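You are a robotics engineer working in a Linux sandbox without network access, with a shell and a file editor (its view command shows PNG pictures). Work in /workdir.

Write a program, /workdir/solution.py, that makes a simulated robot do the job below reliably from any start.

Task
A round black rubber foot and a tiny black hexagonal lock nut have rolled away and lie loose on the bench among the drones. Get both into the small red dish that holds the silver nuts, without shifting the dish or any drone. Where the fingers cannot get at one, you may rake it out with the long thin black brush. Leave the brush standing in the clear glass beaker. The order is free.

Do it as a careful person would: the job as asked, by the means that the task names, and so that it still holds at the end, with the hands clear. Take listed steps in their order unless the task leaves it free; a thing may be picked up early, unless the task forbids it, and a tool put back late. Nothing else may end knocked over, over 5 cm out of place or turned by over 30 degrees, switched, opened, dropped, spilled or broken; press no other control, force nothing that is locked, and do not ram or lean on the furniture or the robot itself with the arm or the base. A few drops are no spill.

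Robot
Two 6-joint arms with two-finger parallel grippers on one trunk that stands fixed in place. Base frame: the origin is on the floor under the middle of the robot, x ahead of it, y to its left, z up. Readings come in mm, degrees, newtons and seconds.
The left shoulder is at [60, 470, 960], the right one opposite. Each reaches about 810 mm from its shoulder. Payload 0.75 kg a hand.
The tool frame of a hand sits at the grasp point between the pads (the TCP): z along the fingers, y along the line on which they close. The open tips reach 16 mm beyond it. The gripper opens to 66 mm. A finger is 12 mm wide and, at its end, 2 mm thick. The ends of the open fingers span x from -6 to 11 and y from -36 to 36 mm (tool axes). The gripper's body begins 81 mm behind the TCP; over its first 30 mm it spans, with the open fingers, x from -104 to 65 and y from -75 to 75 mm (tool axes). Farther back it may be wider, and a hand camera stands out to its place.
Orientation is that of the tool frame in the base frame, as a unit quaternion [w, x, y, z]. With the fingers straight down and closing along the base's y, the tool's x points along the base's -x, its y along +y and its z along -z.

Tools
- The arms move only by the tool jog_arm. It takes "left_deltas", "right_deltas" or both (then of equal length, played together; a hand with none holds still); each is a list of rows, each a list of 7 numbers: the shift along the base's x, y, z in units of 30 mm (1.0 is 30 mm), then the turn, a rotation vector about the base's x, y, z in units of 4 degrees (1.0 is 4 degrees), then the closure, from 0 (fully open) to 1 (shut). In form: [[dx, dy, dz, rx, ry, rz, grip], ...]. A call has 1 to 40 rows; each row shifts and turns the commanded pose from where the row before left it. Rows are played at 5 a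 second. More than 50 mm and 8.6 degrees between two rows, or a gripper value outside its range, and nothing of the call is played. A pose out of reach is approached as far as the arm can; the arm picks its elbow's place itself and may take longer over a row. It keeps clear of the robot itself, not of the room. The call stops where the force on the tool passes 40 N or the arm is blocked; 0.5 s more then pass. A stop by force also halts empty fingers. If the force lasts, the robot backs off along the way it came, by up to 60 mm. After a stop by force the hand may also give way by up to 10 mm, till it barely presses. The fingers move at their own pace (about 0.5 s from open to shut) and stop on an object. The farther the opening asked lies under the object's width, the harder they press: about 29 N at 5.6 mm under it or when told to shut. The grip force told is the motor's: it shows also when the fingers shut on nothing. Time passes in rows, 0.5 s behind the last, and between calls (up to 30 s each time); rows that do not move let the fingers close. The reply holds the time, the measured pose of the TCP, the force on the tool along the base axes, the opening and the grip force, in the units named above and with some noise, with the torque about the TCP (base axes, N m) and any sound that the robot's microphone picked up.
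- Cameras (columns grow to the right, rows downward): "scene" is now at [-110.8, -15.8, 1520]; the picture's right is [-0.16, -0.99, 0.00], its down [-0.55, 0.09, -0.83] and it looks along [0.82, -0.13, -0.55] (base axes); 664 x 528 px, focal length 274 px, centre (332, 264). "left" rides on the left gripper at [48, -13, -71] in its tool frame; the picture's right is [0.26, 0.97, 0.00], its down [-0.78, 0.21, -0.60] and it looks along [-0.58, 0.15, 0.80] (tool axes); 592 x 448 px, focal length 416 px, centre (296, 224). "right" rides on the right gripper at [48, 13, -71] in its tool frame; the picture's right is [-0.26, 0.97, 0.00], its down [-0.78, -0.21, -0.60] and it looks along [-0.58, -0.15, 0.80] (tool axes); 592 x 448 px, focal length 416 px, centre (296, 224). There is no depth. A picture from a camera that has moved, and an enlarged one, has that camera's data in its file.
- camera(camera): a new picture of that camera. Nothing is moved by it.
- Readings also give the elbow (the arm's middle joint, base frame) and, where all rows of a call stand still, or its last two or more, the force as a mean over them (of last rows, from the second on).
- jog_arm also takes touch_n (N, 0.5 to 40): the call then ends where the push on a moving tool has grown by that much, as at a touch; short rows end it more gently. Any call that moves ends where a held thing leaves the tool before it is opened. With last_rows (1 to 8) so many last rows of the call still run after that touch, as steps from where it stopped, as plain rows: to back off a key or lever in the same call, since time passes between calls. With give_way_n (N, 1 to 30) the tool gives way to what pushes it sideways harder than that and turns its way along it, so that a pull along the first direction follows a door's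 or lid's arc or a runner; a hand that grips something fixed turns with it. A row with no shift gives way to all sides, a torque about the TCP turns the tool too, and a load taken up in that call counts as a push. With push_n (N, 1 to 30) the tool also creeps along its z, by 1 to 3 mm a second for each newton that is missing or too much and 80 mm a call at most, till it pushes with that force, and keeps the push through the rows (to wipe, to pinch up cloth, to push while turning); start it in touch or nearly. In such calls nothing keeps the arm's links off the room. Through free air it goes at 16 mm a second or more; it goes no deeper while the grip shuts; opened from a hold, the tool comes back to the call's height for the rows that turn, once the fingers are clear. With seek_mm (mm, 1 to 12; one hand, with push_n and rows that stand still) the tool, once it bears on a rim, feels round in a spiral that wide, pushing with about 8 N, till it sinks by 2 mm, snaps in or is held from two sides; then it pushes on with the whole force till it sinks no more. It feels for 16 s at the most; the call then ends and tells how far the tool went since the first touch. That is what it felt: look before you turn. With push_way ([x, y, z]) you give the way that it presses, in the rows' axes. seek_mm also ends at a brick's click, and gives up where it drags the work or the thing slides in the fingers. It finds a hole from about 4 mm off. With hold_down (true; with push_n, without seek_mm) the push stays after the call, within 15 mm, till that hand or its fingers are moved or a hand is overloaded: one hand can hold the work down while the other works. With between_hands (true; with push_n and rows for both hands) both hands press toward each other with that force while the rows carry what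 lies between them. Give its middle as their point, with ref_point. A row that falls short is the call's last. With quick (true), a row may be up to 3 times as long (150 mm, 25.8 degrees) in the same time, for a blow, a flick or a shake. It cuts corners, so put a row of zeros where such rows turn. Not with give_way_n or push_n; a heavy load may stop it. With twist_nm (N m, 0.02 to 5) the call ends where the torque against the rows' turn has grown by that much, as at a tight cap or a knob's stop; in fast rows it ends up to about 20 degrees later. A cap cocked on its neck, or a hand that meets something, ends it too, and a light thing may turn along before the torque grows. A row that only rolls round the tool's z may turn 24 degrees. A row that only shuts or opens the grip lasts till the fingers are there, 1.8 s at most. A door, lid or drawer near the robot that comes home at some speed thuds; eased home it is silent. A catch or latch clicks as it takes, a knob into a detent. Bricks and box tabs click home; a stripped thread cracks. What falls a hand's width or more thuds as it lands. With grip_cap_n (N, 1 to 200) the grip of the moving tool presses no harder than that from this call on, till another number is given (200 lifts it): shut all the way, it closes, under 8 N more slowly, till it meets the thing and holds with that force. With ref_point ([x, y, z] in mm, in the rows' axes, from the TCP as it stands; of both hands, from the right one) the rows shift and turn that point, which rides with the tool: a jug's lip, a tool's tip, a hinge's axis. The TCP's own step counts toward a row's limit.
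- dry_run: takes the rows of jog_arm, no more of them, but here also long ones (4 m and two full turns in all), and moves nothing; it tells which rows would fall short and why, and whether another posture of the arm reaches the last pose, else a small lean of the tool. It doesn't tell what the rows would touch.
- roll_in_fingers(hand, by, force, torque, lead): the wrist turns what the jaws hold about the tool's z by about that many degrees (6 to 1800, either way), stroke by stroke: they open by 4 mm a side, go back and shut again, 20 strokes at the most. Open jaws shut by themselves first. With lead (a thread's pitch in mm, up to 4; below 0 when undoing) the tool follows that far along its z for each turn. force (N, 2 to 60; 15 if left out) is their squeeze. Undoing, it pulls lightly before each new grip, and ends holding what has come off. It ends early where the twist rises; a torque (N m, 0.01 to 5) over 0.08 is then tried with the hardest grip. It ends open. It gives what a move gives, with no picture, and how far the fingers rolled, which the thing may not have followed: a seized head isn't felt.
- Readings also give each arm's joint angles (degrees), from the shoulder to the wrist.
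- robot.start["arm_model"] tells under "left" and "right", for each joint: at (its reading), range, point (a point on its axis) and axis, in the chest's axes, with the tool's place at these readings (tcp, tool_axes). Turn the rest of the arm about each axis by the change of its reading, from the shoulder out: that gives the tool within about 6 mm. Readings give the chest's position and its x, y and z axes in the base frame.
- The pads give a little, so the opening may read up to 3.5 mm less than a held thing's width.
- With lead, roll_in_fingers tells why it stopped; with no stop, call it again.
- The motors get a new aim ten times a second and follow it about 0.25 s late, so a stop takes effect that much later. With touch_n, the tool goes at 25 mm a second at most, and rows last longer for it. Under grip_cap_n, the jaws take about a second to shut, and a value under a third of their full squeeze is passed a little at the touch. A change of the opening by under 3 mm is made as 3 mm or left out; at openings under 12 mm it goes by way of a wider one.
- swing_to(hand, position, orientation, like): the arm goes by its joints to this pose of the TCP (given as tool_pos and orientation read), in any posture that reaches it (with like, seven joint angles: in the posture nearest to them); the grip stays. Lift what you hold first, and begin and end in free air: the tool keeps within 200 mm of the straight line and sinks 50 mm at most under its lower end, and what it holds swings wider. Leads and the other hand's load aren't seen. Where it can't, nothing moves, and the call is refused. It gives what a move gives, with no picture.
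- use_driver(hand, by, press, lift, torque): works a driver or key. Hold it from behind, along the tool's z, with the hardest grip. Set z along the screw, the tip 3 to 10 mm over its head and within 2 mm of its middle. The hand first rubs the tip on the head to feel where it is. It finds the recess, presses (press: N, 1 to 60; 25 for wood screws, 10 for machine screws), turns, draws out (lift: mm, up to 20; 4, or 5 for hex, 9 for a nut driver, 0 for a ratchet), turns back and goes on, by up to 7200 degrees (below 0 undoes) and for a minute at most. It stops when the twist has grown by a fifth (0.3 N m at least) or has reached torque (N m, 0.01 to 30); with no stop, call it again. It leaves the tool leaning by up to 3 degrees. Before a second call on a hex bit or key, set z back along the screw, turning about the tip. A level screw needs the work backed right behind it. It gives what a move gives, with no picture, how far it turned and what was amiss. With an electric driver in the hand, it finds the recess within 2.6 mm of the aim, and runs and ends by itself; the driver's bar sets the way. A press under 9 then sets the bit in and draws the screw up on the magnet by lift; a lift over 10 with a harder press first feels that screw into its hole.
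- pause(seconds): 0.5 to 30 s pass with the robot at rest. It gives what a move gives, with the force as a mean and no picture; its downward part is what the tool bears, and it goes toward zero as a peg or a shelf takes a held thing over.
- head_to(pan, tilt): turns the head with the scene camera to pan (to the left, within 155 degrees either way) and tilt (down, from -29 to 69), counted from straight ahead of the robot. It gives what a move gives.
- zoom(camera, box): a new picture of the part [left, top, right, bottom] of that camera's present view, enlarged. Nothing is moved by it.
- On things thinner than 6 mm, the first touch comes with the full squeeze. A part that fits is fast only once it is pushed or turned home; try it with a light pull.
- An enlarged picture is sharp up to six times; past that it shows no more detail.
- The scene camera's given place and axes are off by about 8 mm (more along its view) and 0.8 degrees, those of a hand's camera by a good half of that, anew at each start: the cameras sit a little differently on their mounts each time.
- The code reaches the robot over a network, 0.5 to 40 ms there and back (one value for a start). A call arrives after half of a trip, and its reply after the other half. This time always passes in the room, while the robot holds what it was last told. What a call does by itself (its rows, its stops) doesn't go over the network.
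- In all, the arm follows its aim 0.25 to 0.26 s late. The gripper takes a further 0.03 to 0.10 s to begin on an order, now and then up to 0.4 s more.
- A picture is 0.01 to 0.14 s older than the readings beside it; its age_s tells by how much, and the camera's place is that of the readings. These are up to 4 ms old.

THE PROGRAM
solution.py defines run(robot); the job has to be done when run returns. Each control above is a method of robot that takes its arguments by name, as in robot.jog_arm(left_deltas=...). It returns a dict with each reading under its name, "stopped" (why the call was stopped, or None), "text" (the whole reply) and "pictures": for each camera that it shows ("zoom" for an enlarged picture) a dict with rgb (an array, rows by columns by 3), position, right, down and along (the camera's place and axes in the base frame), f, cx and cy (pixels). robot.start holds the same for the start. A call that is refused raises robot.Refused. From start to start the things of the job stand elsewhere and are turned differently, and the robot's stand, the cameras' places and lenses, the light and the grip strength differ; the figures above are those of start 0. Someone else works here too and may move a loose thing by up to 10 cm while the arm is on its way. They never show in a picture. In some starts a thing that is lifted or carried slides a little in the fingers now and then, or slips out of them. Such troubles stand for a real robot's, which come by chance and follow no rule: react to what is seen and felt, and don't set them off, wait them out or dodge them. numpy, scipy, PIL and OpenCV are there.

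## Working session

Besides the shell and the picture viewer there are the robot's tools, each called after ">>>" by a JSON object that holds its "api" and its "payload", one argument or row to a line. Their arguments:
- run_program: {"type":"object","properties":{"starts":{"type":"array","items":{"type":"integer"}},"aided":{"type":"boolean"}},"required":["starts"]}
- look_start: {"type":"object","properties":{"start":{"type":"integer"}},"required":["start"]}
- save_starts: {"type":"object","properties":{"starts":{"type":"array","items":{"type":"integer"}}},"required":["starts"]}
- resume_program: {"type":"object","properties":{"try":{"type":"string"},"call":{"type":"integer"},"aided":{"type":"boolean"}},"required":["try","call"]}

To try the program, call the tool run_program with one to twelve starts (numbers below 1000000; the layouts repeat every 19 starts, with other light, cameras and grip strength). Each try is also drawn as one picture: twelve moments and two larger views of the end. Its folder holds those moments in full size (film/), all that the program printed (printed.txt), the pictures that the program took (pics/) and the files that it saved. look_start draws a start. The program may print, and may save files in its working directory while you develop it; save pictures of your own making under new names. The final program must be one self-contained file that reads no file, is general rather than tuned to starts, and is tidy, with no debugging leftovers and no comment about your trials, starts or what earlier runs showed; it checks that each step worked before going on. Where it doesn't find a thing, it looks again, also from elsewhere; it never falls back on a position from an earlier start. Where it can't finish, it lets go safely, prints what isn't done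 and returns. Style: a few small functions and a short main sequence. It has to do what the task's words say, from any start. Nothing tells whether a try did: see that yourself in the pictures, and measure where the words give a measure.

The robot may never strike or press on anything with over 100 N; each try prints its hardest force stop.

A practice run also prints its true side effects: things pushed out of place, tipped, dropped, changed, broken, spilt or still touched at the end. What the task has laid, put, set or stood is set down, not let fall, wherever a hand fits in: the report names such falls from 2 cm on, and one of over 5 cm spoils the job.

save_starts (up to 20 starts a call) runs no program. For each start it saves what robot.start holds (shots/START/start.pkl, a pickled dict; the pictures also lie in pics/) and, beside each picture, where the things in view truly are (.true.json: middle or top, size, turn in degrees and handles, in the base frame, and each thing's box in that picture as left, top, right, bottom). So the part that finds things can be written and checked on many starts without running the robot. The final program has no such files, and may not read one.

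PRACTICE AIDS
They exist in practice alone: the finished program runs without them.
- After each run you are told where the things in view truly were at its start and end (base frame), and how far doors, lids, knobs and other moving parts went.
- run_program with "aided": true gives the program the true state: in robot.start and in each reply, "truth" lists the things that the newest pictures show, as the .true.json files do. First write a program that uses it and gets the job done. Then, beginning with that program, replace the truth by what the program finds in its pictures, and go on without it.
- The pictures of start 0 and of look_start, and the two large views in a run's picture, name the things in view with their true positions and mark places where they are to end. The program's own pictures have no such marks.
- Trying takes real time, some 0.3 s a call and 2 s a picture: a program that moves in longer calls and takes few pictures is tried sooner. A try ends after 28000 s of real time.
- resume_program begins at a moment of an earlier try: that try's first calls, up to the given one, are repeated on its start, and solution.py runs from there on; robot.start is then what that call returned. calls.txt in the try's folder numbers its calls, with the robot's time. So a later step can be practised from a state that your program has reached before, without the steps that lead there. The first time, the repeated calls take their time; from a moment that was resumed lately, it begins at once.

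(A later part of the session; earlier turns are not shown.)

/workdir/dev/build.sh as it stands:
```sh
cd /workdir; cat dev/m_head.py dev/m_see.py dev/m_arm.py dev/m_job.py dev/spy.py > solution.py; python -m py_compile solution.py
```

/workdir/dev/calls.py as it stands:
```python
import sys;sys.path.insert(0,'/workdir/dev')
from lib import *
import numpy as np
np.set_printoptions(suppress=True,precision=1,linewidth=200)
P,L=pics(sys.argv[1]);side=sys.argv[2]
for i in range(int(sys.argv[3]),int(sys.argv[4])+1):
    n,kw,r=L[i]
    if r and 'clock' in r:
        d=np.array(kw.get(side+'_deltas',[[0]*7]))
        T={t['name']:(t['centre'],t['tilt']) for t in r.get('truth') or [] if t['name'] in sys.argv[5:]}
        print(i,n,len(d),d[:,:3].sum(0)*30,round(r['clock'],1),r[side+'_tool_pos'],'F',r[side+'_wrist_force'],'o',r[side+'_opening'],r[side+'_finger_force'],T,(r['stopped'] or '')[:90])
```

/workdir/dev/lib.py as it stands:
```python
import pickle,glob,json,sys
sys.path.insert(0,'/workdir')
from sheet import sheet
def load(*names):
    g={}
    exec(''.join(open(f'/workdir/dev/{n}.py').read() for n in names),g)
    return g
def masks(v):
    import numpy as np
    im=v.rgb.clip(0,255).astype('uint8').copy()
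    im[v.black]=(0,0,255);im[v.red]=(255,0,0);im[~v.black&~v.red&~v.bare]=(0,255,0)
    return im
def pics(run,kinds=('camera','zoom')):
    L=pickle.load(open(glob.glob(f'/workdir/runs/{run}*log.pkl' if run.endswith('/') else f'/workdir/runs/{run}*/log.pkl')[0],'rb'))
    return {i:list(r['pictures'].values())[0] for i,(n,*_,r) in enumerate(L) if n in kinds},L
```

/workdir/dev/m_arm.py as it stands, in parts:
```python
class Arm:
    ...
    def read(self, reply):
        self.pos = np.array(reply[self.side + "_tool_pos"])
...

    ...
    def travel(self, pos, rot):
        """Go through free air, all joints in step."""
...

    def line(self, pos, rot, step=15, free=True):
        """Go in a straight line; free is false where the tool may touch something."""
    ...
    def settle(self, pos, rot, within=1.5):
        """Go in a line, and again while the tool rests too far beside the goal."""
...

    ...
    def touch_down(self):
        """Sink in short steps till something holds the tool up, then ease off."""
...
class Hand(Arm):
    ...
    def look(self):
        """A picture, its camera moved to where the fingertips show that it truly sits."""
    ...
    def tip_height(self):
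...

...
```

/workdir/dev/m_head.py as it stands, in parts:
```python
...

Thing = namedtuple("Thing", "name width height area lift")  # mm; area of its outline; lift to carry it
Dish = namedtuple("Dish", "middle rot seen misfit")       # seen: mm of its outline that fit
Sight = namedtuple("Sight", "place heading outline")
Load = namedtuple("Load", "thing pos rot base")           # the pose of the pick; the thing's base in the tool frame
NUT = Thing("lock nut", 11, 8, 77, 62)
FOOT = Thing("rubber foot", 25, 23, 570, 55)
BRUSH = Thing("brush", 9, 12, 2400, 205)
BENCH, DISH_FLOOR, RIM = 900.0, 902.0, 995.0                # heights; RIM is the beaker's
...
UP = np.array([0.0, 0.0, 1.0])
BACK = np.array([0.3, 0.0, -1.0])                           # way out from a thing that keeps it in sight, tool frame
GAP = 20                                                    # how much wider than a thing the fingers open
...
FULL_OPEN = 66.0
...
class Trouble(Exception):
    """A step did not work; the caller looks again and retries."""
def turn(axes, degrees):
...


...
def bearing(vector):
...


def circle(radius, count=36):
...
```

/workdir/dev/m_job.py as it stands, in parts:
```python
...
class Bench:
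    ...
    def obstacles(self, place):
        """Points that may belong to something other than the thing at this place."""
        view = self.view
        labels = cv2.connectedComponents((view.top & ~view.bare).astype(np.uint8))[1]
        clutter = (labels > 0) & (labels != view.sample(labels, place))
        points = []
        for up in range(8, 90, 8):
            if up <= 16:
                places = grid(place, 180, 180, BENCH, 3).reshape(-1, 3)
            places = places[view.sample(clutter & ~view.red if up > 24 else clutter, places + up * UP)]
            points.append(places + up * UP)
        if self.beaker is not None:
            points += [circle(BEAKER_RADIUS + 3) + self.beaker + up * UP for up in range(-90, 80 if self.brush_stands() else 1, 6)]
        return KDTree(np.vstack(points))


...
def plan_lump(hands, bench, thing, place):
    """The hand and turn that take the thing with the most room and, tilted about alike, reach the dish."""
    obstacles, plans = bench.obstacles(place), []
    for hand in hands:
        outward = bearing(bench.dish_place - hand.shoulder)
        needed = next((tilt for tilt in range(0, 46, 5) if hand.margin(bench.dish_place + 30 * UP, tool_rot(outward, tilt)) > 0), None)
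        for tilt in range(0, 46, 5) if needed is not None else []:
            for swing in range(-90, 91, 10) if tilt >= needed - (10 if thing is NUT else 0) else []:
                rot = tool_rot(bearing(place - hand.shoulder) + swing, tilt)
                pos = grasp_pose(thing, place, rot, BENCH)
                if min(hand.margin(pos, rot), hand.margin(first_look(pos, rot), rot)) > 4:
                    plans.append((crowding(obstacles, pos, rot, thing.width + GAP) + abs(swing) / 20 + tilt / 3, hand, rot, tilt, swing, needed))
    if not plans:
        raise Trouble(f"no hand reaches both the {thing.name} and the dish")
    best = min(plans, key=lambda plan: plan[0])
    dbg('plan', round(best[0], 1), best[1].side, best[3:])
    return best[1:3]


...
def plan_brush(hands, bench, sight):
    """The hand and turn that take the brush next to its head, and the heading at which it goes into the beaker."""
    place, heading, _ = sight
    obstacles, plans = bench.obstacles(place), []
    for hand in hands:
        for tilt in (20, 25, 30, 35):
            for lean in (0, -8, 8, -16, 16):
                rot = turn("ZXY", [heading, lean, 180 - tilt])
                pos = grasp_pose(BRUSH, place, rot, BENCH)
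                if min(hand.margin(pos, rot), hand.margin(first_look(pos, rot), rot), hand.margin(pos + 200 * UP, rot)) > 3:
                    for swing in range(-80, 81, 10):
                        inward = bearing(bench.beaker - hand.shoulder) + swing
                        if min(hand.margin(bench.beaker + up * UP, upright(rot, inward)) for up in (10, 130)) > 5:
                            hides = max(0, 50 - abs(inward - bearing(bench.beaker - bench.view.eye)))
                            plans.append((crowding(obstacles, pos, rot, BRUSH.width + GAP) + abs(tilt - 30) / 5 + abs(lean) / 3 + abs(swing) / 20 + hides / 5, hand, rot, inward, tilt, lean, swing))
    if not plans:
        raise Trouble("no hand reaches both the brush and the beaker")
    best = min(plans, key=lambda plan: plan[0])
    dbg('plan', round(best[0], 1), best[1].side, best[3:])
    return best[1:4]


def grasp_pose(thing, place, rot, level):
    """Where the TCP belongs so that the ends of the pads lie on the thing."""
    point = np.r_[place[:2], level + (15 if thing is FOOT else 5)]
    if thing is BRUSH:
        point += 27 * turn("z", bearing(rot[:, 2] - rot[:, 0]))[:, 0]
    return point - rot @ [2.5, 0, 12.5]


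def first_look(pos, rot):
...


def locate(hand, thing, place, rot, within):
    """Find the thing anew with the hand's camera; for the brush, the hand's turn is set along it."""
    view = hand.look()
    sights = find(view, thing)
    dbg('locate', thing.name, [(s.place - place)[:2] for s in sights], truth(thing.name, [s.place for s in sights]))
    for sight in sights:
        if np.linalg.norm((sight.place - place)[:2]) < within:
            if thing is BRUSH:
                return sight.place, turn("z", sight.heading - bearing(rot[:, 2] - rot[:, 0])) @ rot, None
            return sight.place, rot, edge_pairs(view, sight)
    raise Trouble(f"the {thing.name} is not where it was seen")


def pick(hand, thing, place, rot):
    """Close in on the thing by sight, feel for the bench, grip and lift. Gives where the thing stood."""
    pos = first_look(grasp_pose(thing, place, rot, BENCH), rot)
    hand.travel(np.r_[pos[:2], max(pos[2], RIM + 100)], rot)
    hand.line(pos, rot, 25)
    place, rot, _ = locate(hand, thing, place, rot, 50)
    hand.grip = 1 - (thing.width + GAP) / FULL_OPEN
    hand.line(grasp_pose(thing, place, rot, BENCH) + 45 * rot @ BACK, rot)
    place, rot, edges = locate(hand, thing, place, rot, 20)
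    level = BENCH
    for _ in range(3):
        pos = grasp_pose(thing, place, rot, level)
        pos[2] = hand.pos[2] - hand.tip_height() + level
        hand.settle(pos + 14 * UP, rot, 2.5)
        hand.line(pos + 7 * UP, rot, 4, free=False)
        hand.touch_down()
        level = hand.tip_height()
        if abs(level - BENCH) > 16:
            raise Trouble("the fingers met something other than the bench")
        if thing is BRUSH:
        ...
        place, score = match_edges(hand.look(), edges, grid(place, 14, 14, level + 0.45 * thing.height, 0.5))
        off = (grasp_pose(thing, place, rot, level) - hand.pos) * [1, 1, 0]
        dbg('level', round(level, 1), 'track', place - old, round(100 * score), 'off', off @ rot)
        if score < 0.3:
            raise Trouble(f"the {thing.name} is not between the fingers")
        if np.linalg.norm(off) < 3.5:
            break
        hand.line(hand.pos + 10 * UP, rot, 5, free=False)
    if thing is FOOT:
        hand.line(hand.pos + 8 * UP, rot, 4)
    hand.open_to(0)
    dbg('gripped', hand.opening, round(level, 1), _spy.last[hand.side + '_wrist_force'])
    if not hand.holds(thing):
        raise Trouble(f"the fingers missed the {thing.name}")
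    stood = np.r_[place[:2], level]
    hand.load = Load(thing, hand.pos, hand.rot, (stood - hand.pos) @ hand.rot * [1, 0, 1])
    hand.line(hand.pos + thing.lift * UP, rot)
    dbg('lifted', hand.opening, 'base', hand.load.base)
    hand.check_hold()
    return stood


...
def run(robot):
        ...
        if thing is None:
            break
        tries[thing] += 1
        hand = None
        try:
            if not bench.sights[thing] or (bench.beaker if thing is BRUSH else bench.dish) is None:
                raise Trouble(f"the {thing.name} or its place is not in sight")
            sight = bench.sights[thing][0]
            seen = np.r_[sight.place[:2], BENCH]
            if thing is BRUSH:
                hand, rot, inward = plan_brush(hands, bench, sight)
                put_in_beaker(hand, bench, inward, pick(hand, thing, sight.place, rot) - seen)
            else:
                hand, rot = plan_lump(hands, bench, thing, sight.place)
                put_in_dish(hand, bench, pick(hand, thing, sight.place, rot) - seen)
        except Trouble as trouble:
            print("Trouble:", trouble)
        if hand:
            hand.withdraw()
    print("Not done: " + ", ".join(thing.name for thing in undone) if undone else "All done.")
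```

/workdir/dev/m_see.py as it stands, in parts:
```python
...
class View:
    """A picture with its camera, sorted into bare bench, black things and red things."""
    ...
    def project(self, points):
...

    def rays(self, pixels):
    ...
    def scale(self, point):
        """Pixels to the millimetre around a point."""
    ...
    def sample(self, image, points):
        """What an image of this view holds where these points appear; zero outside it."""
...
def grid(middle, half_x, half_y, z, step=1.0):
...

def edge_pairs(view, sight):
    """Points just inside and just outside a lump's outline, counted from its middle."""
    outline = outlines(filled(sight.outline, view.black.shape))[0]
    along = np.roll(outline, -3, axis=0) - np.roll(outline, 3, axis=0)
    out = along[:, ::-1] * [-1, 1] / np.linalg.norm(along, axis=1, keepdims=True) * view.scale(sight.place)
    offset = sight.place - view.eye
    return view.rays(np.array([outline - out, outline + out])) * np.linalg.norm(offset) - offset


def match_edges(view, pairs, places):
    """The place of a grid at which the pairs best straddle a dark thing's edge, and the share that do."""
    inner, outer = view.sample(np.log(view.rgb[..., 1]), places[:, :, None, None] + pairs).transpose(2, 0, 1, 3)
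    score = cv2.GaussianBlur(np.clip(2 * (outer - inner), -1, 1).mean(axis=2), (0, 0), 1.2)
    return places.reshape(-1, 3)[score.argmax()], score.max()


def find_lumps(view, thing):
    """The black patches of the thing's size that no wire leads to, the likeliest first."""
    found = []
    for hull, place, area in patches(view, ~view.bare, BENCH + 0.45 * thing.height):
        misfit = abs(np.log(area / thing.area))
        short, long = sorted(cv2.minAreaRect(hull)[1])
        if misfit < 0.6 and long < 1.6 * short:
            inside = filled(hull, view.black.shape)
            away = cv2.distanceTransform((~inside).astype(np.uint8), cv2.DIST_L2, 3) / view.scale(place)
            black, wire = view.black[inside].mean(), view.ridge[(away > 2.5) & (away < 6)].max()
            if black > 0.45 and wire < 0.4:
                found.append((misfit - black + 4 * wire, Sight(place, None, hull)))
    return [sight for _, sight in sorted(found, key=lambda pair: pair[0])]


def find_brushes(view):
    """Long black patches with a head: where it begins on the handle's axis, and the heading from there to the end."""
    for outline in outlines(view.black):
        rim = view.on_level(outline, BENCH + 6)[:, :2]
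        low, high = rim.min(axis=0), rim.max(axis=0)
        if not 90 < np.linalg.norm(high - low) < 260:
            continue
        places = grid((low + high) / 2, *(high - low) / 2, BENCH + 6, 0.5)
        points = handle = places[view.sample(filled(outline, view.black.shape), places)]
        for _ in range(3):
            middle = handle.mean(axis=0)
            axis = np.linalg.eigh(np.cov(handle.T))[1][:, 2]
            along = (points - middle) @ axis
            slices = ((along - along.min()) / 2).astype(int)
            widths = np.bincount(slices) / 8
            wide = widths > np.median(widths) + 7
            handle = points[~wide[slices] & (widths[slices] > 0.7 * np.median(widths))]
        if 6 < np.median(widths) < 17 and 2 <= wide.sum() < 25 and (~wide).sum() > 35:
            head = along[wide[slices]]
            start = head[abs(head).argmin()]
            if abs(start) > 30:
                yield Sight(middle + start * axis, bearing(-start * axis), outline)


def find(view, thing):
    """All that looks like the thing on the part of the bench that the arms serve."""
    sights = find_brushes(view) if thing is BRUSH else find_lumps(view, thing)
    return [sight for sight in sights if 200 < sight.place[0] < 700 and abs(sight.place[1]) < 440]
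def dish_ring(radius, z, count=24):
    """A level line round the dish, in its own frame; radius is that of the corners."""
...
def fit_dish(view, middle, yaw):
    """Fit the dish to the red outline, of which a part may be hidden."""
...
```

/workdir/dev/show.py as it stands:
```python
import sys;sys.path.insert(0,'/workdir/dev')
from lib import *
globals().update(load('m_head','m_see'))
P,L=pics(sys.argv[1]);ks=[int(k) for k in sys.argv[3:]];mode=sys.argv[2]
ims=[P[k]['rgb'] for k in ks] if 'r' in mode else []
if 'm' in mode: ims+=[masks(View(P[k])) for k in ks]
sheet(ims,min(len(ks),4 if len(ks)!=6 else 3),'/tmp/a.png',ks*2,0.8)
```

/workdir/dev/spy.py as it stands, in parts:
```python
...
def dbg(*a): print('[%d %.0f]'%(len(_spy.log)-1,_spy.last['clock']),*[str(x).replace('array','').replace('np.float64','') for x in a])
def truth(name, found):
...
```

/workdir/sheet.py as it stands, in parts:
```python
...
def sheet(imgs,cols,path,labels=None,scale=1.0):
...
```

View /tmp/a.png

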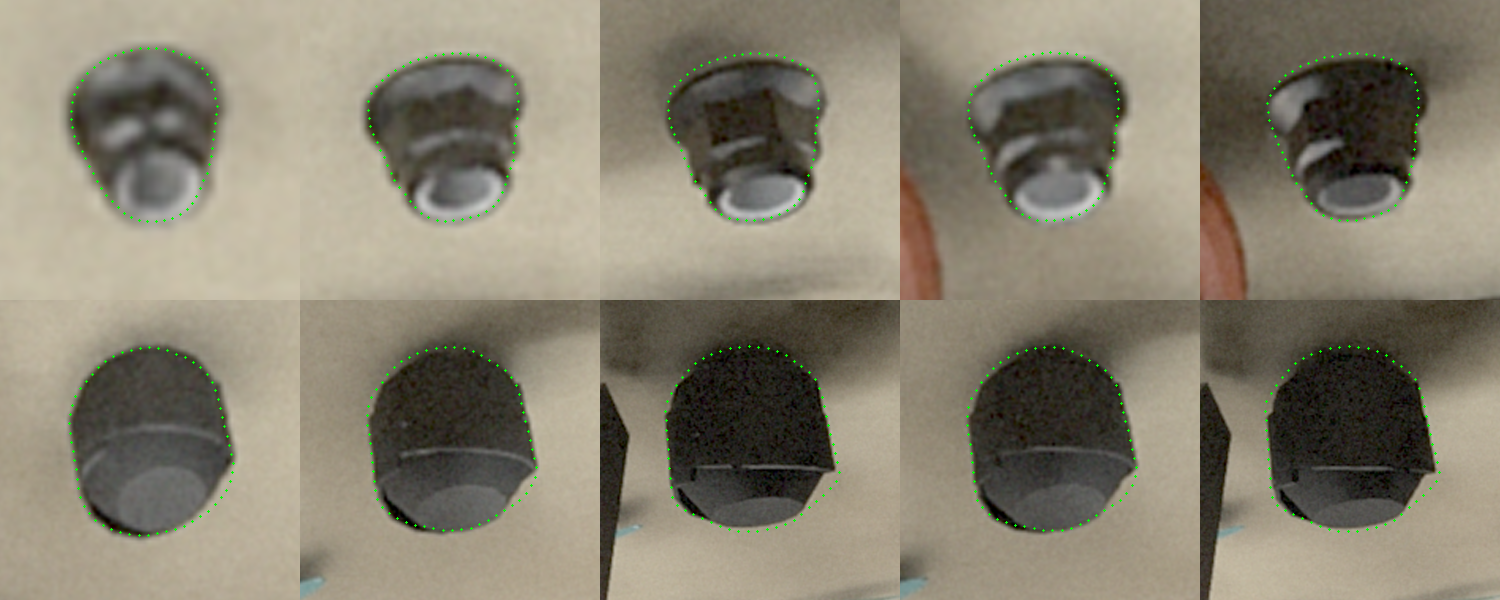

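```bash
cd /workdir/dev; cat > ed.py <<'E'
def sub(f,a,b):
    f='/workdir/dev/'+f;s=open(f).read(); assert s.count(a)==1,(f,a,s.count(a)); open(f,'w').write(s.replace(a,b))
def between(f,a,b,new):
    f='/workdir/dev/'+f;s=open(f).read(); i=s.index(a); j=s.index(b,i+1) if b else len(s); open(f,'w').write(s[:i]+new+s[j:])
E
python - <<'E'
from ed import *
between('m_see.py','def edge_pairs(','def match_edges(','')
sub('m_see.py','def find_lumps(view, thing):','''def match_lump(view, thing, base, within):
    """Where on the level of base the thing's outline fits best, and how well."""
    hull = cv2.convexHull(view.project(np.vstack([circle(radius) + base + z * UP for radius, z in thing.rings])).astype(np.float32))[:, 0]
    hull = np.vstack([hull, hull[:1]])
    run = np.r_[0, np.cumsum(np.linalg.norm(np.diff(hull, axis=0), axis=1))]
    outline = np.transpose([np.interp(np.arange(60) * run[-1] / 60, run, column) for column in hull.T])
    along = np.roll(outline, -1, axis=0) - np.roll(outline, 1, axis=0)
    middle = base + thing.height / 2 * UP
    out = along[:, ::-1] * [1, -1] / np.linalg.norm(along, axis=1, keepdims=True) * view.scale(middle) * (0.3 + thing.width / 35)
    pairs = view.eye + view.rays(np.array([outline - out, outline + out])) * np.linalg.norm(middle - view.eye) - base
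    return match_edges(view, pairs, grid(base, within, within, base[2], 0.5))


def find_lumps(view, thing):''')
sub('m_see.py','Sight(place, None, hull)','Sight(place * [1, 1, 0] + BENCH * UP, None)')
sub('m_see.py','Sight(middle + start * axis, bearing(-start * axis), outline)','Sight(middle + start * axis - 6 * UP, bearing(-start * axis))')
sub('m_head.py','"place heading outline"','"place heading"')
sub('m_head.py','area lift")','area lift rings")')
sub('m_head.py','77, 62)','77, 62, [(5, 0), (5.1, 0.9), (4.1, 5.2), (3, 7.7)])')
sub('m_head.py','570, 55)','570, 55, [(9, 0), (11.6, 4), (11.8, 17.3), (5.8, 21.8)])')
sub('m_head.py','2400, 205)','2400, 205, None)')
f='m_job.py'
sub(f,'place, heading, _ = sight','place, heading = sight')
between(f,'def locate(','    level = BENCH\n','''def locate(hand, thing, place, rot, within):
    """Find the thing anew with the hand's camera; for the brush, the hand's turn is set along it."""
    view = hand.look()
    sights = find(view, thing)
    dbg('locate', thing.name, [(s.place - place)[:2] for s in sights], truth(thing.name, [s.place for s in sights]))
    for sight in sights:
        if np.linalg.norm(sight.place - place) < within:
            if thing is BRUSH:
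                return sight.place, turn("z", sight.heading - bearing(rot[:, 2] - rot[:, 0])) @ rot
            return track(view, thing, sight.place, 8), rot
    raise Trouble(f"the {thing.name} is not where it was seen")


def track(view, thing, place, within):
    """Follow a lump by its edges, which also show in the hand's shadow."""
    new, score = match_lump(view, thing, place, within)
    dbg('track', new - place, round(100 * score))
    if score < 0.35:
        raise Trouble(f"the {thing.name} is no longer before the fingers")
    return new


def pick(hand, thing, place, rot):
    """Close in on the thing by sight, feel for the bench, grip and lift. Gives where the thing stood."""
    pos = first_look(grasp_pose(thing, place, rot), rot)
    hand.travel(np.r_[pos[:2], max(pos[2], RIM + 100)], rot)
    hand.line(pos, rot, 25)
    place, rot = locate(hand, thing, place, rot, 50)
    hand.grip = 1 - (thing.width + GAP) / FULL_OPEN
    hand.line(grasp_pose(thing, place, rot) + 45 * rot @ BACK, rot)
    place, rot = locate(hand, thing, place, rot, 20) if thing is BRUSH else (track(hand.look(), thing, place, 16), rot)
''')
between(f,'    level = BENCH\n','    if thing is FOOT:\n        hand.line(hand.pos + 8','''    for _ in range(3):
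        pos = grasp_pose(thing, place, rot)
        pos[2] = hand.pos[2] - hand.tip_height() + place[2]
        hand.settle(pos + 14 * UP, rot, 2.5)
        hand.line(pos + 7 * UP, rot, 4, free=False)
        hand.touch_down()
        place = np.r_[place[:2], hand.tip_height()]
        if abs(place[2] - BENCH) > 16:
            raise Trouble("the fingers met something other than the bench")
        if thing is BRUSH:
            break
        place = track(hand.look(), thing, place, 11)
        off = (grasp_pose(thing, place, rot) - hand.pos) * [1, 1, 0]
        dbg('level', round(place[2], 1), 'off', off @ rot)
        if np.linalg.norm(off) < 3.5:
            break
        hand.line(hand.pos + 10 * UP, rot, 5, free=False)
''')
s=open(f).read()
s=s.replace("round(level, 1), _spy","round(place[2], 1), _spy").replace("    stood = np.r_[place[:2], level]\n","").replace("(stood - hand.pos)","(place - hand.pos)").replace("    return stood","    return place")
s=s.replace("grasp_pose(thing, place, rot, BENCH)","grasp_pose(thing, place, rot)").replace("grasp_pose(BRUSH, place, rot, BENCH)","grasp_pose(BRUSH, place, rot)").replace("def grasp_pose(thing, place, rot, level)","def grasp_pose(thing, place, rot)").replace("np.r_[place[:2], level + (15 if thing is FOOT else 5)]","place + (13 if thing is FOOT else 5) * UP")
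s=s.replace("            seen = np.r_[sight.place[:2], BENCH]\n","").replace("rot) - seen)","rot) - sight.place)")
s=s.replace("clutter = (labels > 0) & (labels != view.sample(labels, place))","clutter = (labels > 0) & ~np.isin(labels, view.sample(labels, circle(2.5) + place + 4 * UP))")
open(f,'w').write(s)
E
cd ..; sh dev/build.sh
```

```text
(no output)
```

>>> {"api": "run_program", "payload": {
  "starts": [0],
  "aided": true
}}

```text
start 0: the program ran to its end; ended at 9 s after 5 calls; force stops 0; side effects: none; picture: runs/011_start0/film.png
truly, at the start (base frame, mm): rubber foot middle [480.0, -165.0, 911.0], turned -97.0 degrees; nut dish middle [513.0, -24.0, 911.0], turned 171.0 degrees; lock nut middle [410.0, -263.0, 904.0], turned -70.0 degrees; flux brush middle [397.0, 102.0, 906.0], turned -90.0 degrees; lab beaker middle [582.0, 111.0, 947.0], turned -136.0 degrees; propeller nut middle [441.0, -225.0, 938.0], turned -90.0 degrees; long-range drone motor middle [441.0, -225.0, 920.0], turned to 0.0 degrees (shut 0.0, open 360.0); spare nut middle [487.0, -34.0, 906.0], turned -154.0 degrees; spare nut middle [494.0, -9.0, 906.0], turned 177.0 degrees; spare nut middle [510.0, -41.0, 906.0], turned -140.0 degrees; spare nut middle [518.0, -6.0, 906.0], turned -166.0 degrees; spare nut middle [533.0, -43.0, 906.0], turned -174.0 degrees; spare nut middle [544.0, -12.0, 906.0], turned -170.0 degrees; screw-on propeller middle [373.0, -475.0, 1000.0], turned -90.0 degrees; cargo drone motor middle [379.0, -486.0, 987.0], turned to -0.0 degrees (shut 0.0, open 360.0); long-range drone middle [535.0, -355.0, 945.0], turned -94.0 degrees
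truly, at the end (base frame, mm): rubber foot middle [480.0, -165.0, 911.0], turned -97.0 degrees; nut dish middle [513.0, -24.0, 911.0], turned 171.0 degrees; flux brush middle [397.0, 102.0, 906.0], turned -90.0 degrees; lab beaker middle [582.0, 111.0, 947.0], turned -136.0 degrees; cargo drone tracking ball middle [412.0, -559.0, 1109.0], turned 178.0 degrees; cargo drone tracking ball middle [411.0, -543.0, 1076.0], turned 178.0 degrees; screw-on propeller middle [373.0, -475.0, 1000.0], turned -90.0 degrees; cargo drone motor middle [379.0, -486.0, 987.0], turned to -0.0 degrees (shut 0.0, open 360.0); propeller nut middle [412.0, -468.0, 938.0], turned -90.0 degrees; long-range drone motor middle [412.0, -468.0, 920.0], turned to 0.0 degrees (shut 0.0, open 360.0); cargo drone middle [489.0, -628.0, 1000.0], turned 178.0 degrees; propeller nut middle [441.0, -225.0, 938.0], turned -90.0 degrees; screw-on propeller middle [585.0, -482.0, 1000.0], turned -90.0 degrees; cargo drone motor middle [591.0, -493.0, 987.0], turned to -0.0 degrees (shut 0.0, open 360.0); long-range drone motor middle [441.0, -225.0, 920.0], turned to 0.0 degrees (shut 0.0, open 360.0); screw-on propeller middle [360.0, -770.0, 1000.0], turned -90.0 degrees
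truly, parts that move: long-range drone motor turns from 0 (shut) to 360 (open) degrees: 0 at the start, 0 to 0 on the way, 0 at the end; cargo drone motor turns from 0 (shut) to 360 (open) degrees: -0 at the start, -0 to -0 on the way, -0 at the end; cargo drone motor turns from 0 (shut) to 360 (open) degrees: -0 at the start, -0 to -0 on the way, -0 at the end; long-range drone motor turns from 0 (shut) to 360 (open) degrees: 0 at the start, 0 to 0 on the way, 0 at the end; cargo drone motor turns from 0 (shut) to 360 (open) degrees: -0 at the start, -0 to -0 on the way, -0 at the end; long-range drone motor turns from 0 (shut) to 360 (open) degrees: 0 at the start, 0 to 0 on the way, 0 at the end
```

```bash
cd /workdir; cat $(ls -d runs/* | tail -1)/dev.txt
```

```text
Traceback (most recent call last):
  File "solution.py", line 782, in run
    try: _run(spy)
         ~~~~^^^^^
  File "solution.py", line 721, in run
    tries = dict.fromkeys((NUT, FOOT, BRUSH), 0)
TypeError: unhashable type: 'list'
```

```bash
cd /workdir/dev; python - <<'E'
from ed import *
sub('m_head.py','[(5, 0), (5.1, 0.9), (4.1, 5.2), (3, 7.7)]','((5, 0), (5.1, 0.9), (4.1, 5.2), (3, 7.7))')
sub('m_head.py','[(9, 0), (11.6, 4), (11.8, 17.3), (5.8, 21.8)]','((9, 0), (11.6, 4), (11.8, 17.3), (5.8, 21.8))')
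E
cd ..; sh dev/build.sh; python -m pyflakes solution.py 2>&1 | head; cat > dev/replay.py <<'E'
"""Replays a log's replies to the present solution.py as long as the kinds of calls agree."""
import sys,os;sys.path.insert(0,'/workdir/dev')
from lib import *
P,L=pics(sys.argv[1]);calls=[e for e in L[1:] if e[2] is not None]
class R:
    start=L[0][2];i=0
    class Refused(Exception):pass
    def __getattr__(s,n):
        def f(**kw):
            j=s.i
            while j<len(calls) and calls[j][0]!=n and calls[j][0]=='jog_arm': j+=1
            if j<len(calls) and calls[j][0]==n: s.i=j+1;return calls[j][2]
            if n=='jog_arm': return [c for c in calls[:s.i] if c[0] in('jog_arm','swing_to')][-1][2]
            raise SystemExit(f'log differs at {s.i}: {n}')
        return f
os.makedirs('/tmp/rp',exist_ok=True);os.chdir('/tmp/rp');g={};exec(compile(open('/workdir/solution.py').read(),'solution.py','exec'),g)
try: g['run'](R())
finally: print(open('dev.txt').read())
E
python dev/replay.py 010 | head -30
```

```text
python3.13: No module named pyflakes
[10 9] bench: beaker [587. 106. 995.] dish [519.8 -29.1 900. ] sights [[([ 417.6, -267.9])], [([ 490.2, -170.4])], [([395.1, 145.4])]] [[24, 14, 5, 1], [21, -12, 5, 3], [0, 17, 6, 4], [-2, -19, 5, 5], [-23, 16, 5, 6], [-29, -17, 5, 4]]
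[10 9] plan 18.5 right (10, -80, 20)
[13 15] mount [ 0.7 -0.9  0.3] [66.5 90. ]
[13 15] locate lock nut [([-15.6,   2.7])] ('true', [410.0, -263.0, 904.0], 0, [([-8. , -2.3])])
[13 15] track [ 1. -1.  0.] 77
[15 17] mount [ 0.4 -0.9  0.2] [93.2 87.4]
[15 17] track [3. 0. 0.] 77
[20 21] touch [3. 6.] [-2.5, 5.3, 25.2]
[22 21] mount [ 0.5 -0.9  0.3] [82.7 94.6]
[22 21] track [1.5 0.5 0. ] 69
[22 21] level 900.2 off [-2.5  2.1  0.4]
   STOP jog_arm stopped in row 1 (right hand): the force on the tool passed its limit at 42 N (the readings are from after the stop); the commanded pose is now the measured one
Trouble: the right arm stopped: stopped in row 1 (right hand): the force on the tool passed its limit at 42 N (the readings are from after the stop); the commanded pose is now the measured one
[32 28] bench: beaker [587. 106. 995.] dish [519.9 -29.2 900. ] sights [[([ 428.8, -282.4])], [([ 490.2, -170.4])], [([396. , 145.4])]] [[24, 14, 5, 1], [21, -12, 6, 2], [1, 17, 6, 5], [-2, -19, 5, 3], [-23, 16, 5, 6], [-29, -17, 5, 6]]
[32 28] plan 19.6 right (10, 10, 20)
[35 33] mount [0.7 0.5 0.3] [86.8 84.2]
[35 33] locate lock nut [([-17.5,   2.6])] ('true', [420.0, -277.0, 904.0], 0, [([-8.7, -2.8])])
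[35 33] track [0.5 0.5 0. ] 70
[37 35] mount [ 0.3 -0.2  0.1] [77.6 69.7]
[37 35] track [ 3.5 -3.   0. ] 48
[42 39] touch [3. 6.] [-6.2, -6.4, 27.3]
[44 39] mount [0.1 0.7 0.1] [78.4 69.1]
[44 39] track [3.  1.5 0. ] 62
[44 39] level 899.6 off [-3.6  1.3  0.6]
[57 44] touch [3. 6.] [0.6, 1.9, -9.7]
Trouble: the fingers met something other than the bench
[66 45] bench: beaker [587. 106. 995.] dish [519.8 -29.  900. ] sights [[([ 428.7, -282.3])], [([ 490.2, -170.4])], [([395.8, 145.4])]] [[23, 14, 5, 2], [21, -12, 5, 2], [0, 17, 5, 5], [-2, -19, 5, 4], [-23, 15, 5, 6], [-29, -17, 5, 6]]
[66 45] plan 6.7 right (20, 0, 20)
[69 49] mount [0.1 0.7 0.1] [66.4 46.4]
[69 49] locate rubber foot [([-17.2,  -0.7])] ('true', [480.0, -165.0, 911.0], 0, [([-7. , -6.1])])log differs at 82: swing_to
```

>>> {"api": "run_program", "payload": {
  "starts": [0],
  "aided": true
}}

```text
start 0: the program ran to its end; ended at 49 s after 41 calls; force stops 0; side effects: none; picture: runs/012_start0/film.png
truly, at the start (base frame, mm): rubber foot middle [480.0, -165.0, 911.0], turned -97.0 degrees; nut dish middle [513.0, -24.0, 911.0], turned 171.0 degrees; lock nut middle [410.0, -263.0, 904.0], turned -70.0 degrees; flux brush middle [397.0, 102.0, 906.0], turned -90.0 degrees; lab beaker middle [582.0, 111.0, 947.0], turned -136.0 degrees; propeller nut middle [441.0, -225.0, 938.0], turned -90.0 degrees; long-range drone motor middle [441.0, -225.0, 920.0], turned to 0.0 degrees (shut 0.0, open 360.0); spare nut middle [487.0, -34.0, 906.0], turned -154.0 degrees; spare nut middle [494.0, -9.0, 906.0], turned 177.0 degrees; spare nut middle [510.0, -41.0, 906.0], turned -140.0 degrees; spare nut middle [518.0, -6.0, 906.0], turned -166.0 degrees; spare nut middle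 [533.0, -43.0, 906.0], turned -174.0 degrees; spare nut middle [544.0, -12.0, 906.0], turned -170.0 degrees; screw-on propeller middle [373.0, -475.0, 1000.0], turned -90.0 degrees; cargo drone motor middle [379.0, -486.0, 987.0], turned to -0.0 degrees (shut 0.0, open 360.0); long-range drone middle [535.0, -355.0, 945.0], turned -94.0 degrees
truly, at the end (base frame, mm): rubber foot middle [480.0, -165.0, 911.0], turned -97.0 degrees; nut dish middle [511.0, -24.0, 911.0], turned 171.0 degrees; lock nut middle [493.0, -18.0, 906.0], turned 53.0 degrees; flux brush middle [397.0, 102.0, 906.0], turned -90.0 degrees; lab beaker middle [582.0, 111.0, 947.0], turned -136.0 degrees; spare nut middle [486.0, -34.0, 906.0], turned -154.0 degrees; spare nut middle [493.0, -8.0, 906.0], turned 176.0 degrees; spare nut middle [509.0, -40.0, 906.0], turned -140.0 degrees; spare nut middle [517.0, -6.0, 906.0], turned -166.0 degrees; spare nut middle [532.0, -43.0, 906.0], turned -174.0 degrees; spare nut middle [543.0, -12.0, 906.0], turned -170.0 degrees; propeller middle [663.0, -60.0, 904.0], turned 142.0 degrees; propeller middle [582.0, -191.0, 904.0], turned 157.0 degrees; long-range drone motor middle [441.0, -225.0, 920.0], turned to 0.0 degrees (shut 0.0, open 360.0); long-range drone motor middle [640.0, -236.0, 920.0], turned to 0.0 degrees (shut 0.0, open 360.0); scout drone motor middle [728.0, 163.0, 1059.0], turned to -0.0 degrees (shut 0.0, open 360.0)
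truly, parts that move: long-range drone motor turns from 0 (shut) to 360 (open) degrees: 0 at the start, 0 to 0 on the way, 0 at the end; cargo drone motor turns from 0 (shut) to 360 (open) degrees: -0 at the start, -0 to -0 on the way, -0 at the end; cargo drone motor turns from 0 (shut) to 360 (open) degrees: -0 at the start, -0 to -0 on the way, -0 at the end; long-range drone motor turns from 0 (shut) to 360 (open) degrees: 0 at the start, 0 to 0 on the way, 0 at the end; cargo drone motor turns from 0 (shut) to 360 (open) degrees: -0 at the start, -0 to -0 on the way, -0 at the end; long-range drone motor turns from 0 (shut) to 360 (open) degrees: 0 at the start, 0 to 0 on the way, 0 at the end; long-range drone motor turns from 0 (shut) to 360 (open) degrees: 0 at the start, 0 to 0 on the way, 0 at the end; training drone motor turns from 0 (shut) to 360 (open) degrees: -0 at the start, -0 to -0 on the way, -0 at the end
```

```bash
cd /workdir; cat $(ls -d runs/* | tail -1)/dev.txt
```

```text
[10 9] bench: beaker [587. 106. 995.] dish [519.7 -29.3 900. ] sights [[([ 417.4, -268.1])], [([ 490. , -170.4])], [([395.5, 146. ])]] [[24, 14, 5, 1], [21, -12, 5, 2], [0, 17, 6, 4], [-2, -19, 5, 5], [-23, 16, 5, 7], [-29, -17, 5, 4]]
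[10 9] plan 18.5 right (10, -80, 20)
[13 15] mount [ 0.8 -1.1  0.4] [89.8 95.2]
[13 15] locate lock nut [([-13.9,   5.3])] ('true', [410.0, -263.0, 904.0], 0, [([-6.5,  0.2])])
[13 15] track [ 0.  -0.5  0. ] 71
[15 17] mount [ 0.8 -0.9  0.4] [97.9 89.3]
[15 17] track [ 3. -1.  0.] 86
[21 23] touch [-0.6 -0.1  1.8  4.7] [2.6, 4.7, 21.4]
[23 24] mount [ 0.7 -0.8  0.3] [95.1 93.6]
[23 24] track [ 1.5 -0.5  0. ] 68
[23 24] level 900.2 off [-1.1  1.5  0.2]
[24 26] gripped 9.4 900.2 [-3.4, -0.6, 8.5]
[25 27] lifted 9.4 base [ 1.9  0.  16.8]
[25 27] spot [22.  1.  0.] cost,more,swing,clear,room [-1.9 10.  30.   6.2  7.9]
[27 33] dish [ 4.1 -0.6 -5.8] twist [-0.   0.6 -1.6] seen 170 27.2 ('true', [513.0, -24.0, 911.0], 0, [([ 1.4, -2.5])])
[29 35] dish [ 2.3 -2.1 -0.2] twist [-0.5  0.9 -1.2] seen 188 44.7 ('true', [513.0, -24.0, 911.0], 0, [([ 2.3, -3.3])])
[33 40] above [-0.3 -0.1 13.2] 9.4 ('in dish', ([21.5, -1.7]), 'z', [911.0, 921.0], 'tilt', 9, 'want +-', ([22.,  1.]))
[38 45] touch [-0.1  0.7  3.5  6.3] [21.1, 19.1, 8.9]
[39 46] down [ 1.5 -0.6  5.4] ('in dish', ([19.5, -2. ]), 'z', [903.0, 913.0], 'tilt', 10, 'want +-', ([22.,  1.]))
[41 49] left ('in dish', ([18.7, -3.1]), 'z', [902.0, 910.0], 'tilt', 0, 'want +-', ([22.,  1.]))
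Traceback (most recent call last):
  File "solution.py", line 782, in run
    try: _run(spy)
         ~~~~^^^^^
  File "solution.py", line 743, in run
    hand.withdraw()
    ~~~~~~~~~~~~~^^
  File "solution.py", line 411, in withdraw
    self.line(np.r_[self.pos[:2] - 30 * self.rot[:2, 2], max(self.pos[2], RIM + 70)], self.rot, 25)
    ~~~~~~~~~^^^^^^^^^^^^^^^^^^^^^^^^^^^^^^^^^^^^^^^^^^^^^^^^^^^^^^^^^^^^^^^^^^^^^^^^^^^^^^^^^^^^^^
  File "solution.py", line 323, in line
    raise Trouble(f"the {self.side} arm cannot reach there")
<run_path>.Trouble: the right arm cannot reach there
```

```bash
cd /workdir; python dev/calls.py 012 right 27 41 'nut dish' 'lock nut'; python dev/show.py 012 r 27 29; ls runs/012_start0/film
```

```text
28 jog_arm 4 [ 11.   33.8 -30.2] 34.9 [476.5, -69.5, 948.1] F [-17.6, -15.6, -3.0] o 9.4 29.4 {'nut dish': ([513.0, -24.0, 911.0], 0), 'lock nut': ([477.0, -61.0, 937.0], 9)} 
30 jog_arm 5 [13.6 40.7 -5.5] 36.5 [491.1, -28.0, 943.1] F [-5.1, -5.7, 1.1] o 9.4 28.8 {'nut dish': ([513.0, -24.0, 911.0], 0), 'lock nut': ([491.0, -19.0, 932.0], 9)} 
31 jog_arm 3 [ -0.6   0.  -19.3] 37.6 [491.6, -26.4, 929.2] F [3.5, 1.8, 6.7] o 9.4 29.6 {'nut dish': ([513.0, -24.0, 911.0], 0), 'lock nut': ([492.0, -18.0, 918.0], 9)} 
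32 jog_arm 2 [ 2.6 -2.  21.5] 38.6 [491.2, -26.5, 926.1] F [23.6, 22.4, 3.7] o 9.4 28.8 {'nut dish': ([513.0, -24.0, 911.0], 0), 'lock nut': ([491.0, -18.0, 915.0], 9)} 
33 jog_arm 2 [ 1.4 -0.2  5.9] 39.5 [491.8, -27.6, 927.2] F [9.1, 9.0, -3.2] o 9.4 29.2 {'nut dish': ([513.0, -24.0, 911.0], 0), 'lock nut': ([492.0, -19.0, 916.0], 9)} 
34 jog_arm 4 [ -0.7   0.  -11.9] 40.8 [492.8, -27.5, 924.9] F [15.7, 15.8, 3.6] o 9.4 28.5 {'nut dish': ([513.0, -24.0, 911.0], 0), 'lock nut': ([493.0, -19.0, 914.0], 10)} 
35 jog_arm 2 [ 0.  0. -3.] 41.8 [493.5, -28.3, 921.8] F [12.5, 11.3, 1.6] o 9.4 29.2 {'nut dish': ([513.0, -24.0, 911.0], 0), 'lock nut': ([494.0, -20.0, 910.0], 9)} 
36 jog_arm 2 [ 0.  0. -3.] 42.7 [493.5, -28.1, 919.6] F [20.9, 19.0, 5.3] o 9.4 29.4 {'nut dish': ([513.0, -24.0, 911.0], 0), 'lock nut': ([494.0, -19.0, 908.0], 10)} 
37 jog_arm 2 [ 0.  0. -3.] 43.6 [493.7, -28.0, 919.4] F [19.3, 17.7, 6.1] o 9.4 28.7 {'nut dish': ([513.0, -24.0, 911.0], 0), 'lock nut': ([494.0, -19.0, 908.0], 10)} 
38 jog_arm 2 [ 0.  0. -3.] 44.6 [494.5, -27.2, 919.2] F [21.1, 19.1, 8.9] o 9.4 28.6 {'nut dish': ([513.0, -24.0, 911.0], 0), 'lock nut': ([495.0, -18.0, 908.0], 11)} 
39 jog_arm 2 [0.  0.  6.3] 45.5 [493.6, -28.1, 919.4] F [-3.7, -1.5, -4.2] o 9.4 29.1 {'nut dish': ([513.0, -24.0, 911.0], 0), 'lock nut': ([494.0, -19.0, 908.0], 10)} 
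40 jog_arm 2 [0. 0. 0.] 47.1 [494.0, -27.9, 919.8] F [-9.5, -8.0, -2.6] o 17.3 0.1 {'nut dish': ([512.0, -24.0, 911.0], 0), 'lock nut': ([493.0, -18.0, 906.0], 0)} 
41 jog_arm 7 [ 1.9 -1.1 27.5] 49.1 [494.3, -28.6, 960.5] F [-25.6, -22.1, -7.3] o 17.3 0.0 {'nut dish': ([511.0, -24.0, 911.0], 0), 'lock nut': ([493.0, -18.0, 906.0], 0)} 
00_0s.png
01_7s.png
02_9s.png
03_15s.png
04_20s.png
05_27s.png
06_27s.png
07_33s.png
08_39s.png
09_44s.png
10_49s.png
11_49s.png
```

View /workdir/runs/012_start0/film.png

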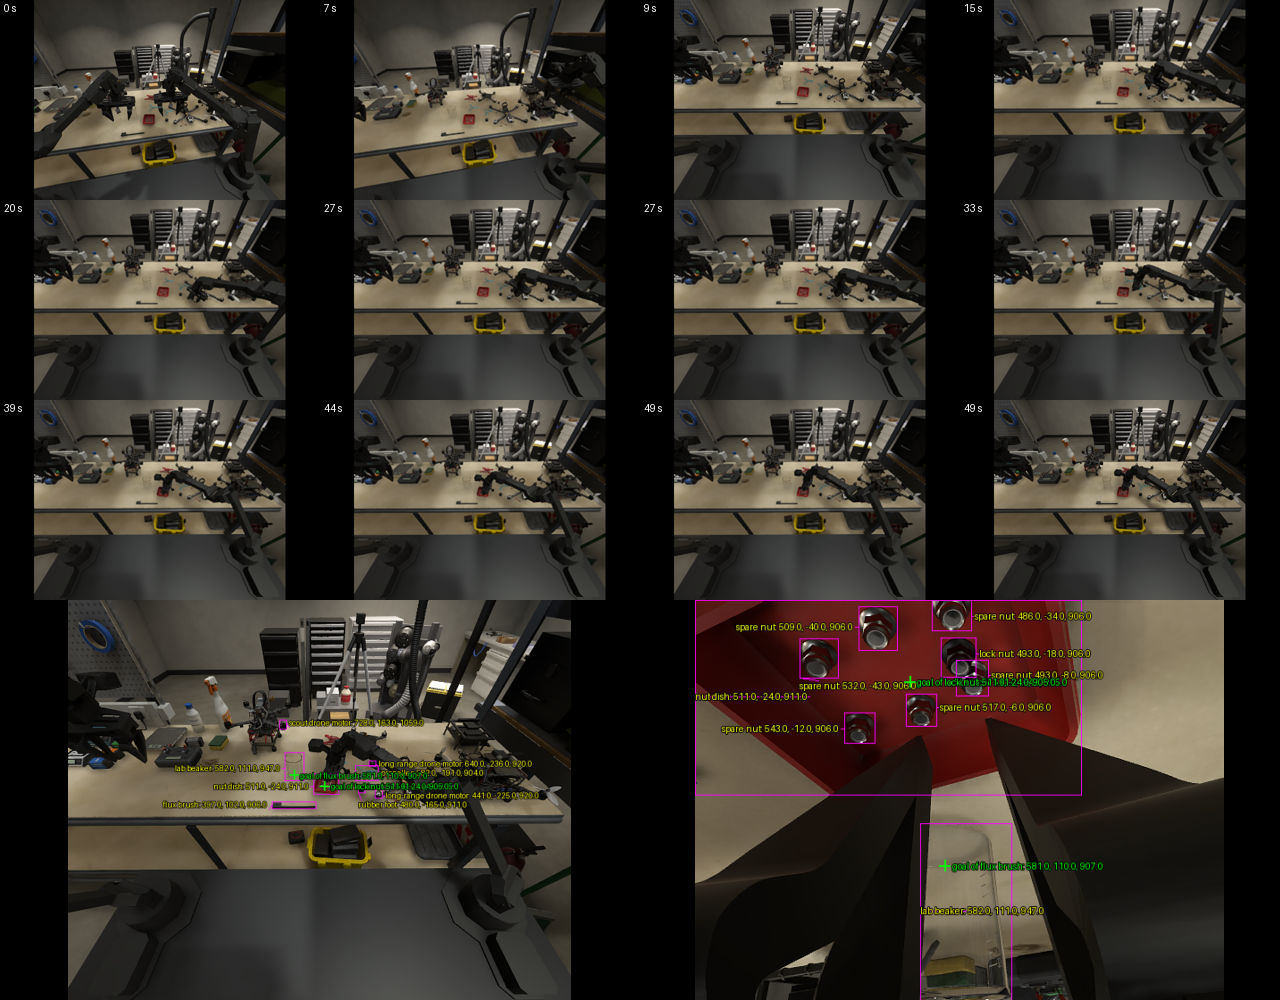

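```bash
cd /workdir; cat > /tmp/t5.py <<'E'
import sys;sys.path.insert(0,'/workdir/dev')
from lib import *
globals().update(G:=load('m_head','m_see'))
np.set_printoptions(suppress=True,precision=2,linewidth=200)
P,L=pics('012');ims=[]
for i in (27,29):
    r=L[i-1][2];pos=np.array(r['right_tool_pos']);rot=Rotation.from_quat(r['right_orientation'],scalar_first=True).as_matrix()
    T={t['name']:t for t in L[i][2]['truth']}
    err=pos+rot@[1.9,0,16.8]+4*UP-T['lock nut']['centre'];print('read-true',err)
    v=View(P[i]);v.eye+=rot@[0.7,-0.8,0.3]
    exp=np.array([513,-24,900])+err
    d=fit_dish(v,exp,171);print(exp,d.middle-exp,d.seen,d.misfit)
    im=P[i]['rgb'].copy()
    shell=np.vstack([dish_ring(14.7, 8), dish_ring(15.4, 17), dish_ring(13.5, 22.2)])
    h=cv2.convexHull(v.project(shell@d.rot.T+d.middle).astype(np.int32));cv2.polylines(im,[h],True,(0,255,0),1)
    h=cv2.convexHull(v.project(shell@d.rot.T+exp).astype(np.int32));cv2.polylines(im,[h],True,(0,100,255),1)
    ims+=[im,masks(v)]
sheet(ims,2,'/tmp/a.png',None,1.3)
E
python /tmp/t5.py
```

```text
read-true [ 0.09 -4.74 -0.47]
[513.09 -28.74 899.53] [ 1.34  2.14 -5.11] 169.1982829942475 27.091806443692096
read-true [ 0.55 -4.79 -1.36]
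[513.55 -28.79 898.64] [ 1.82  1.45 -3.89] 182.96253946571795 44.64560085561854
```

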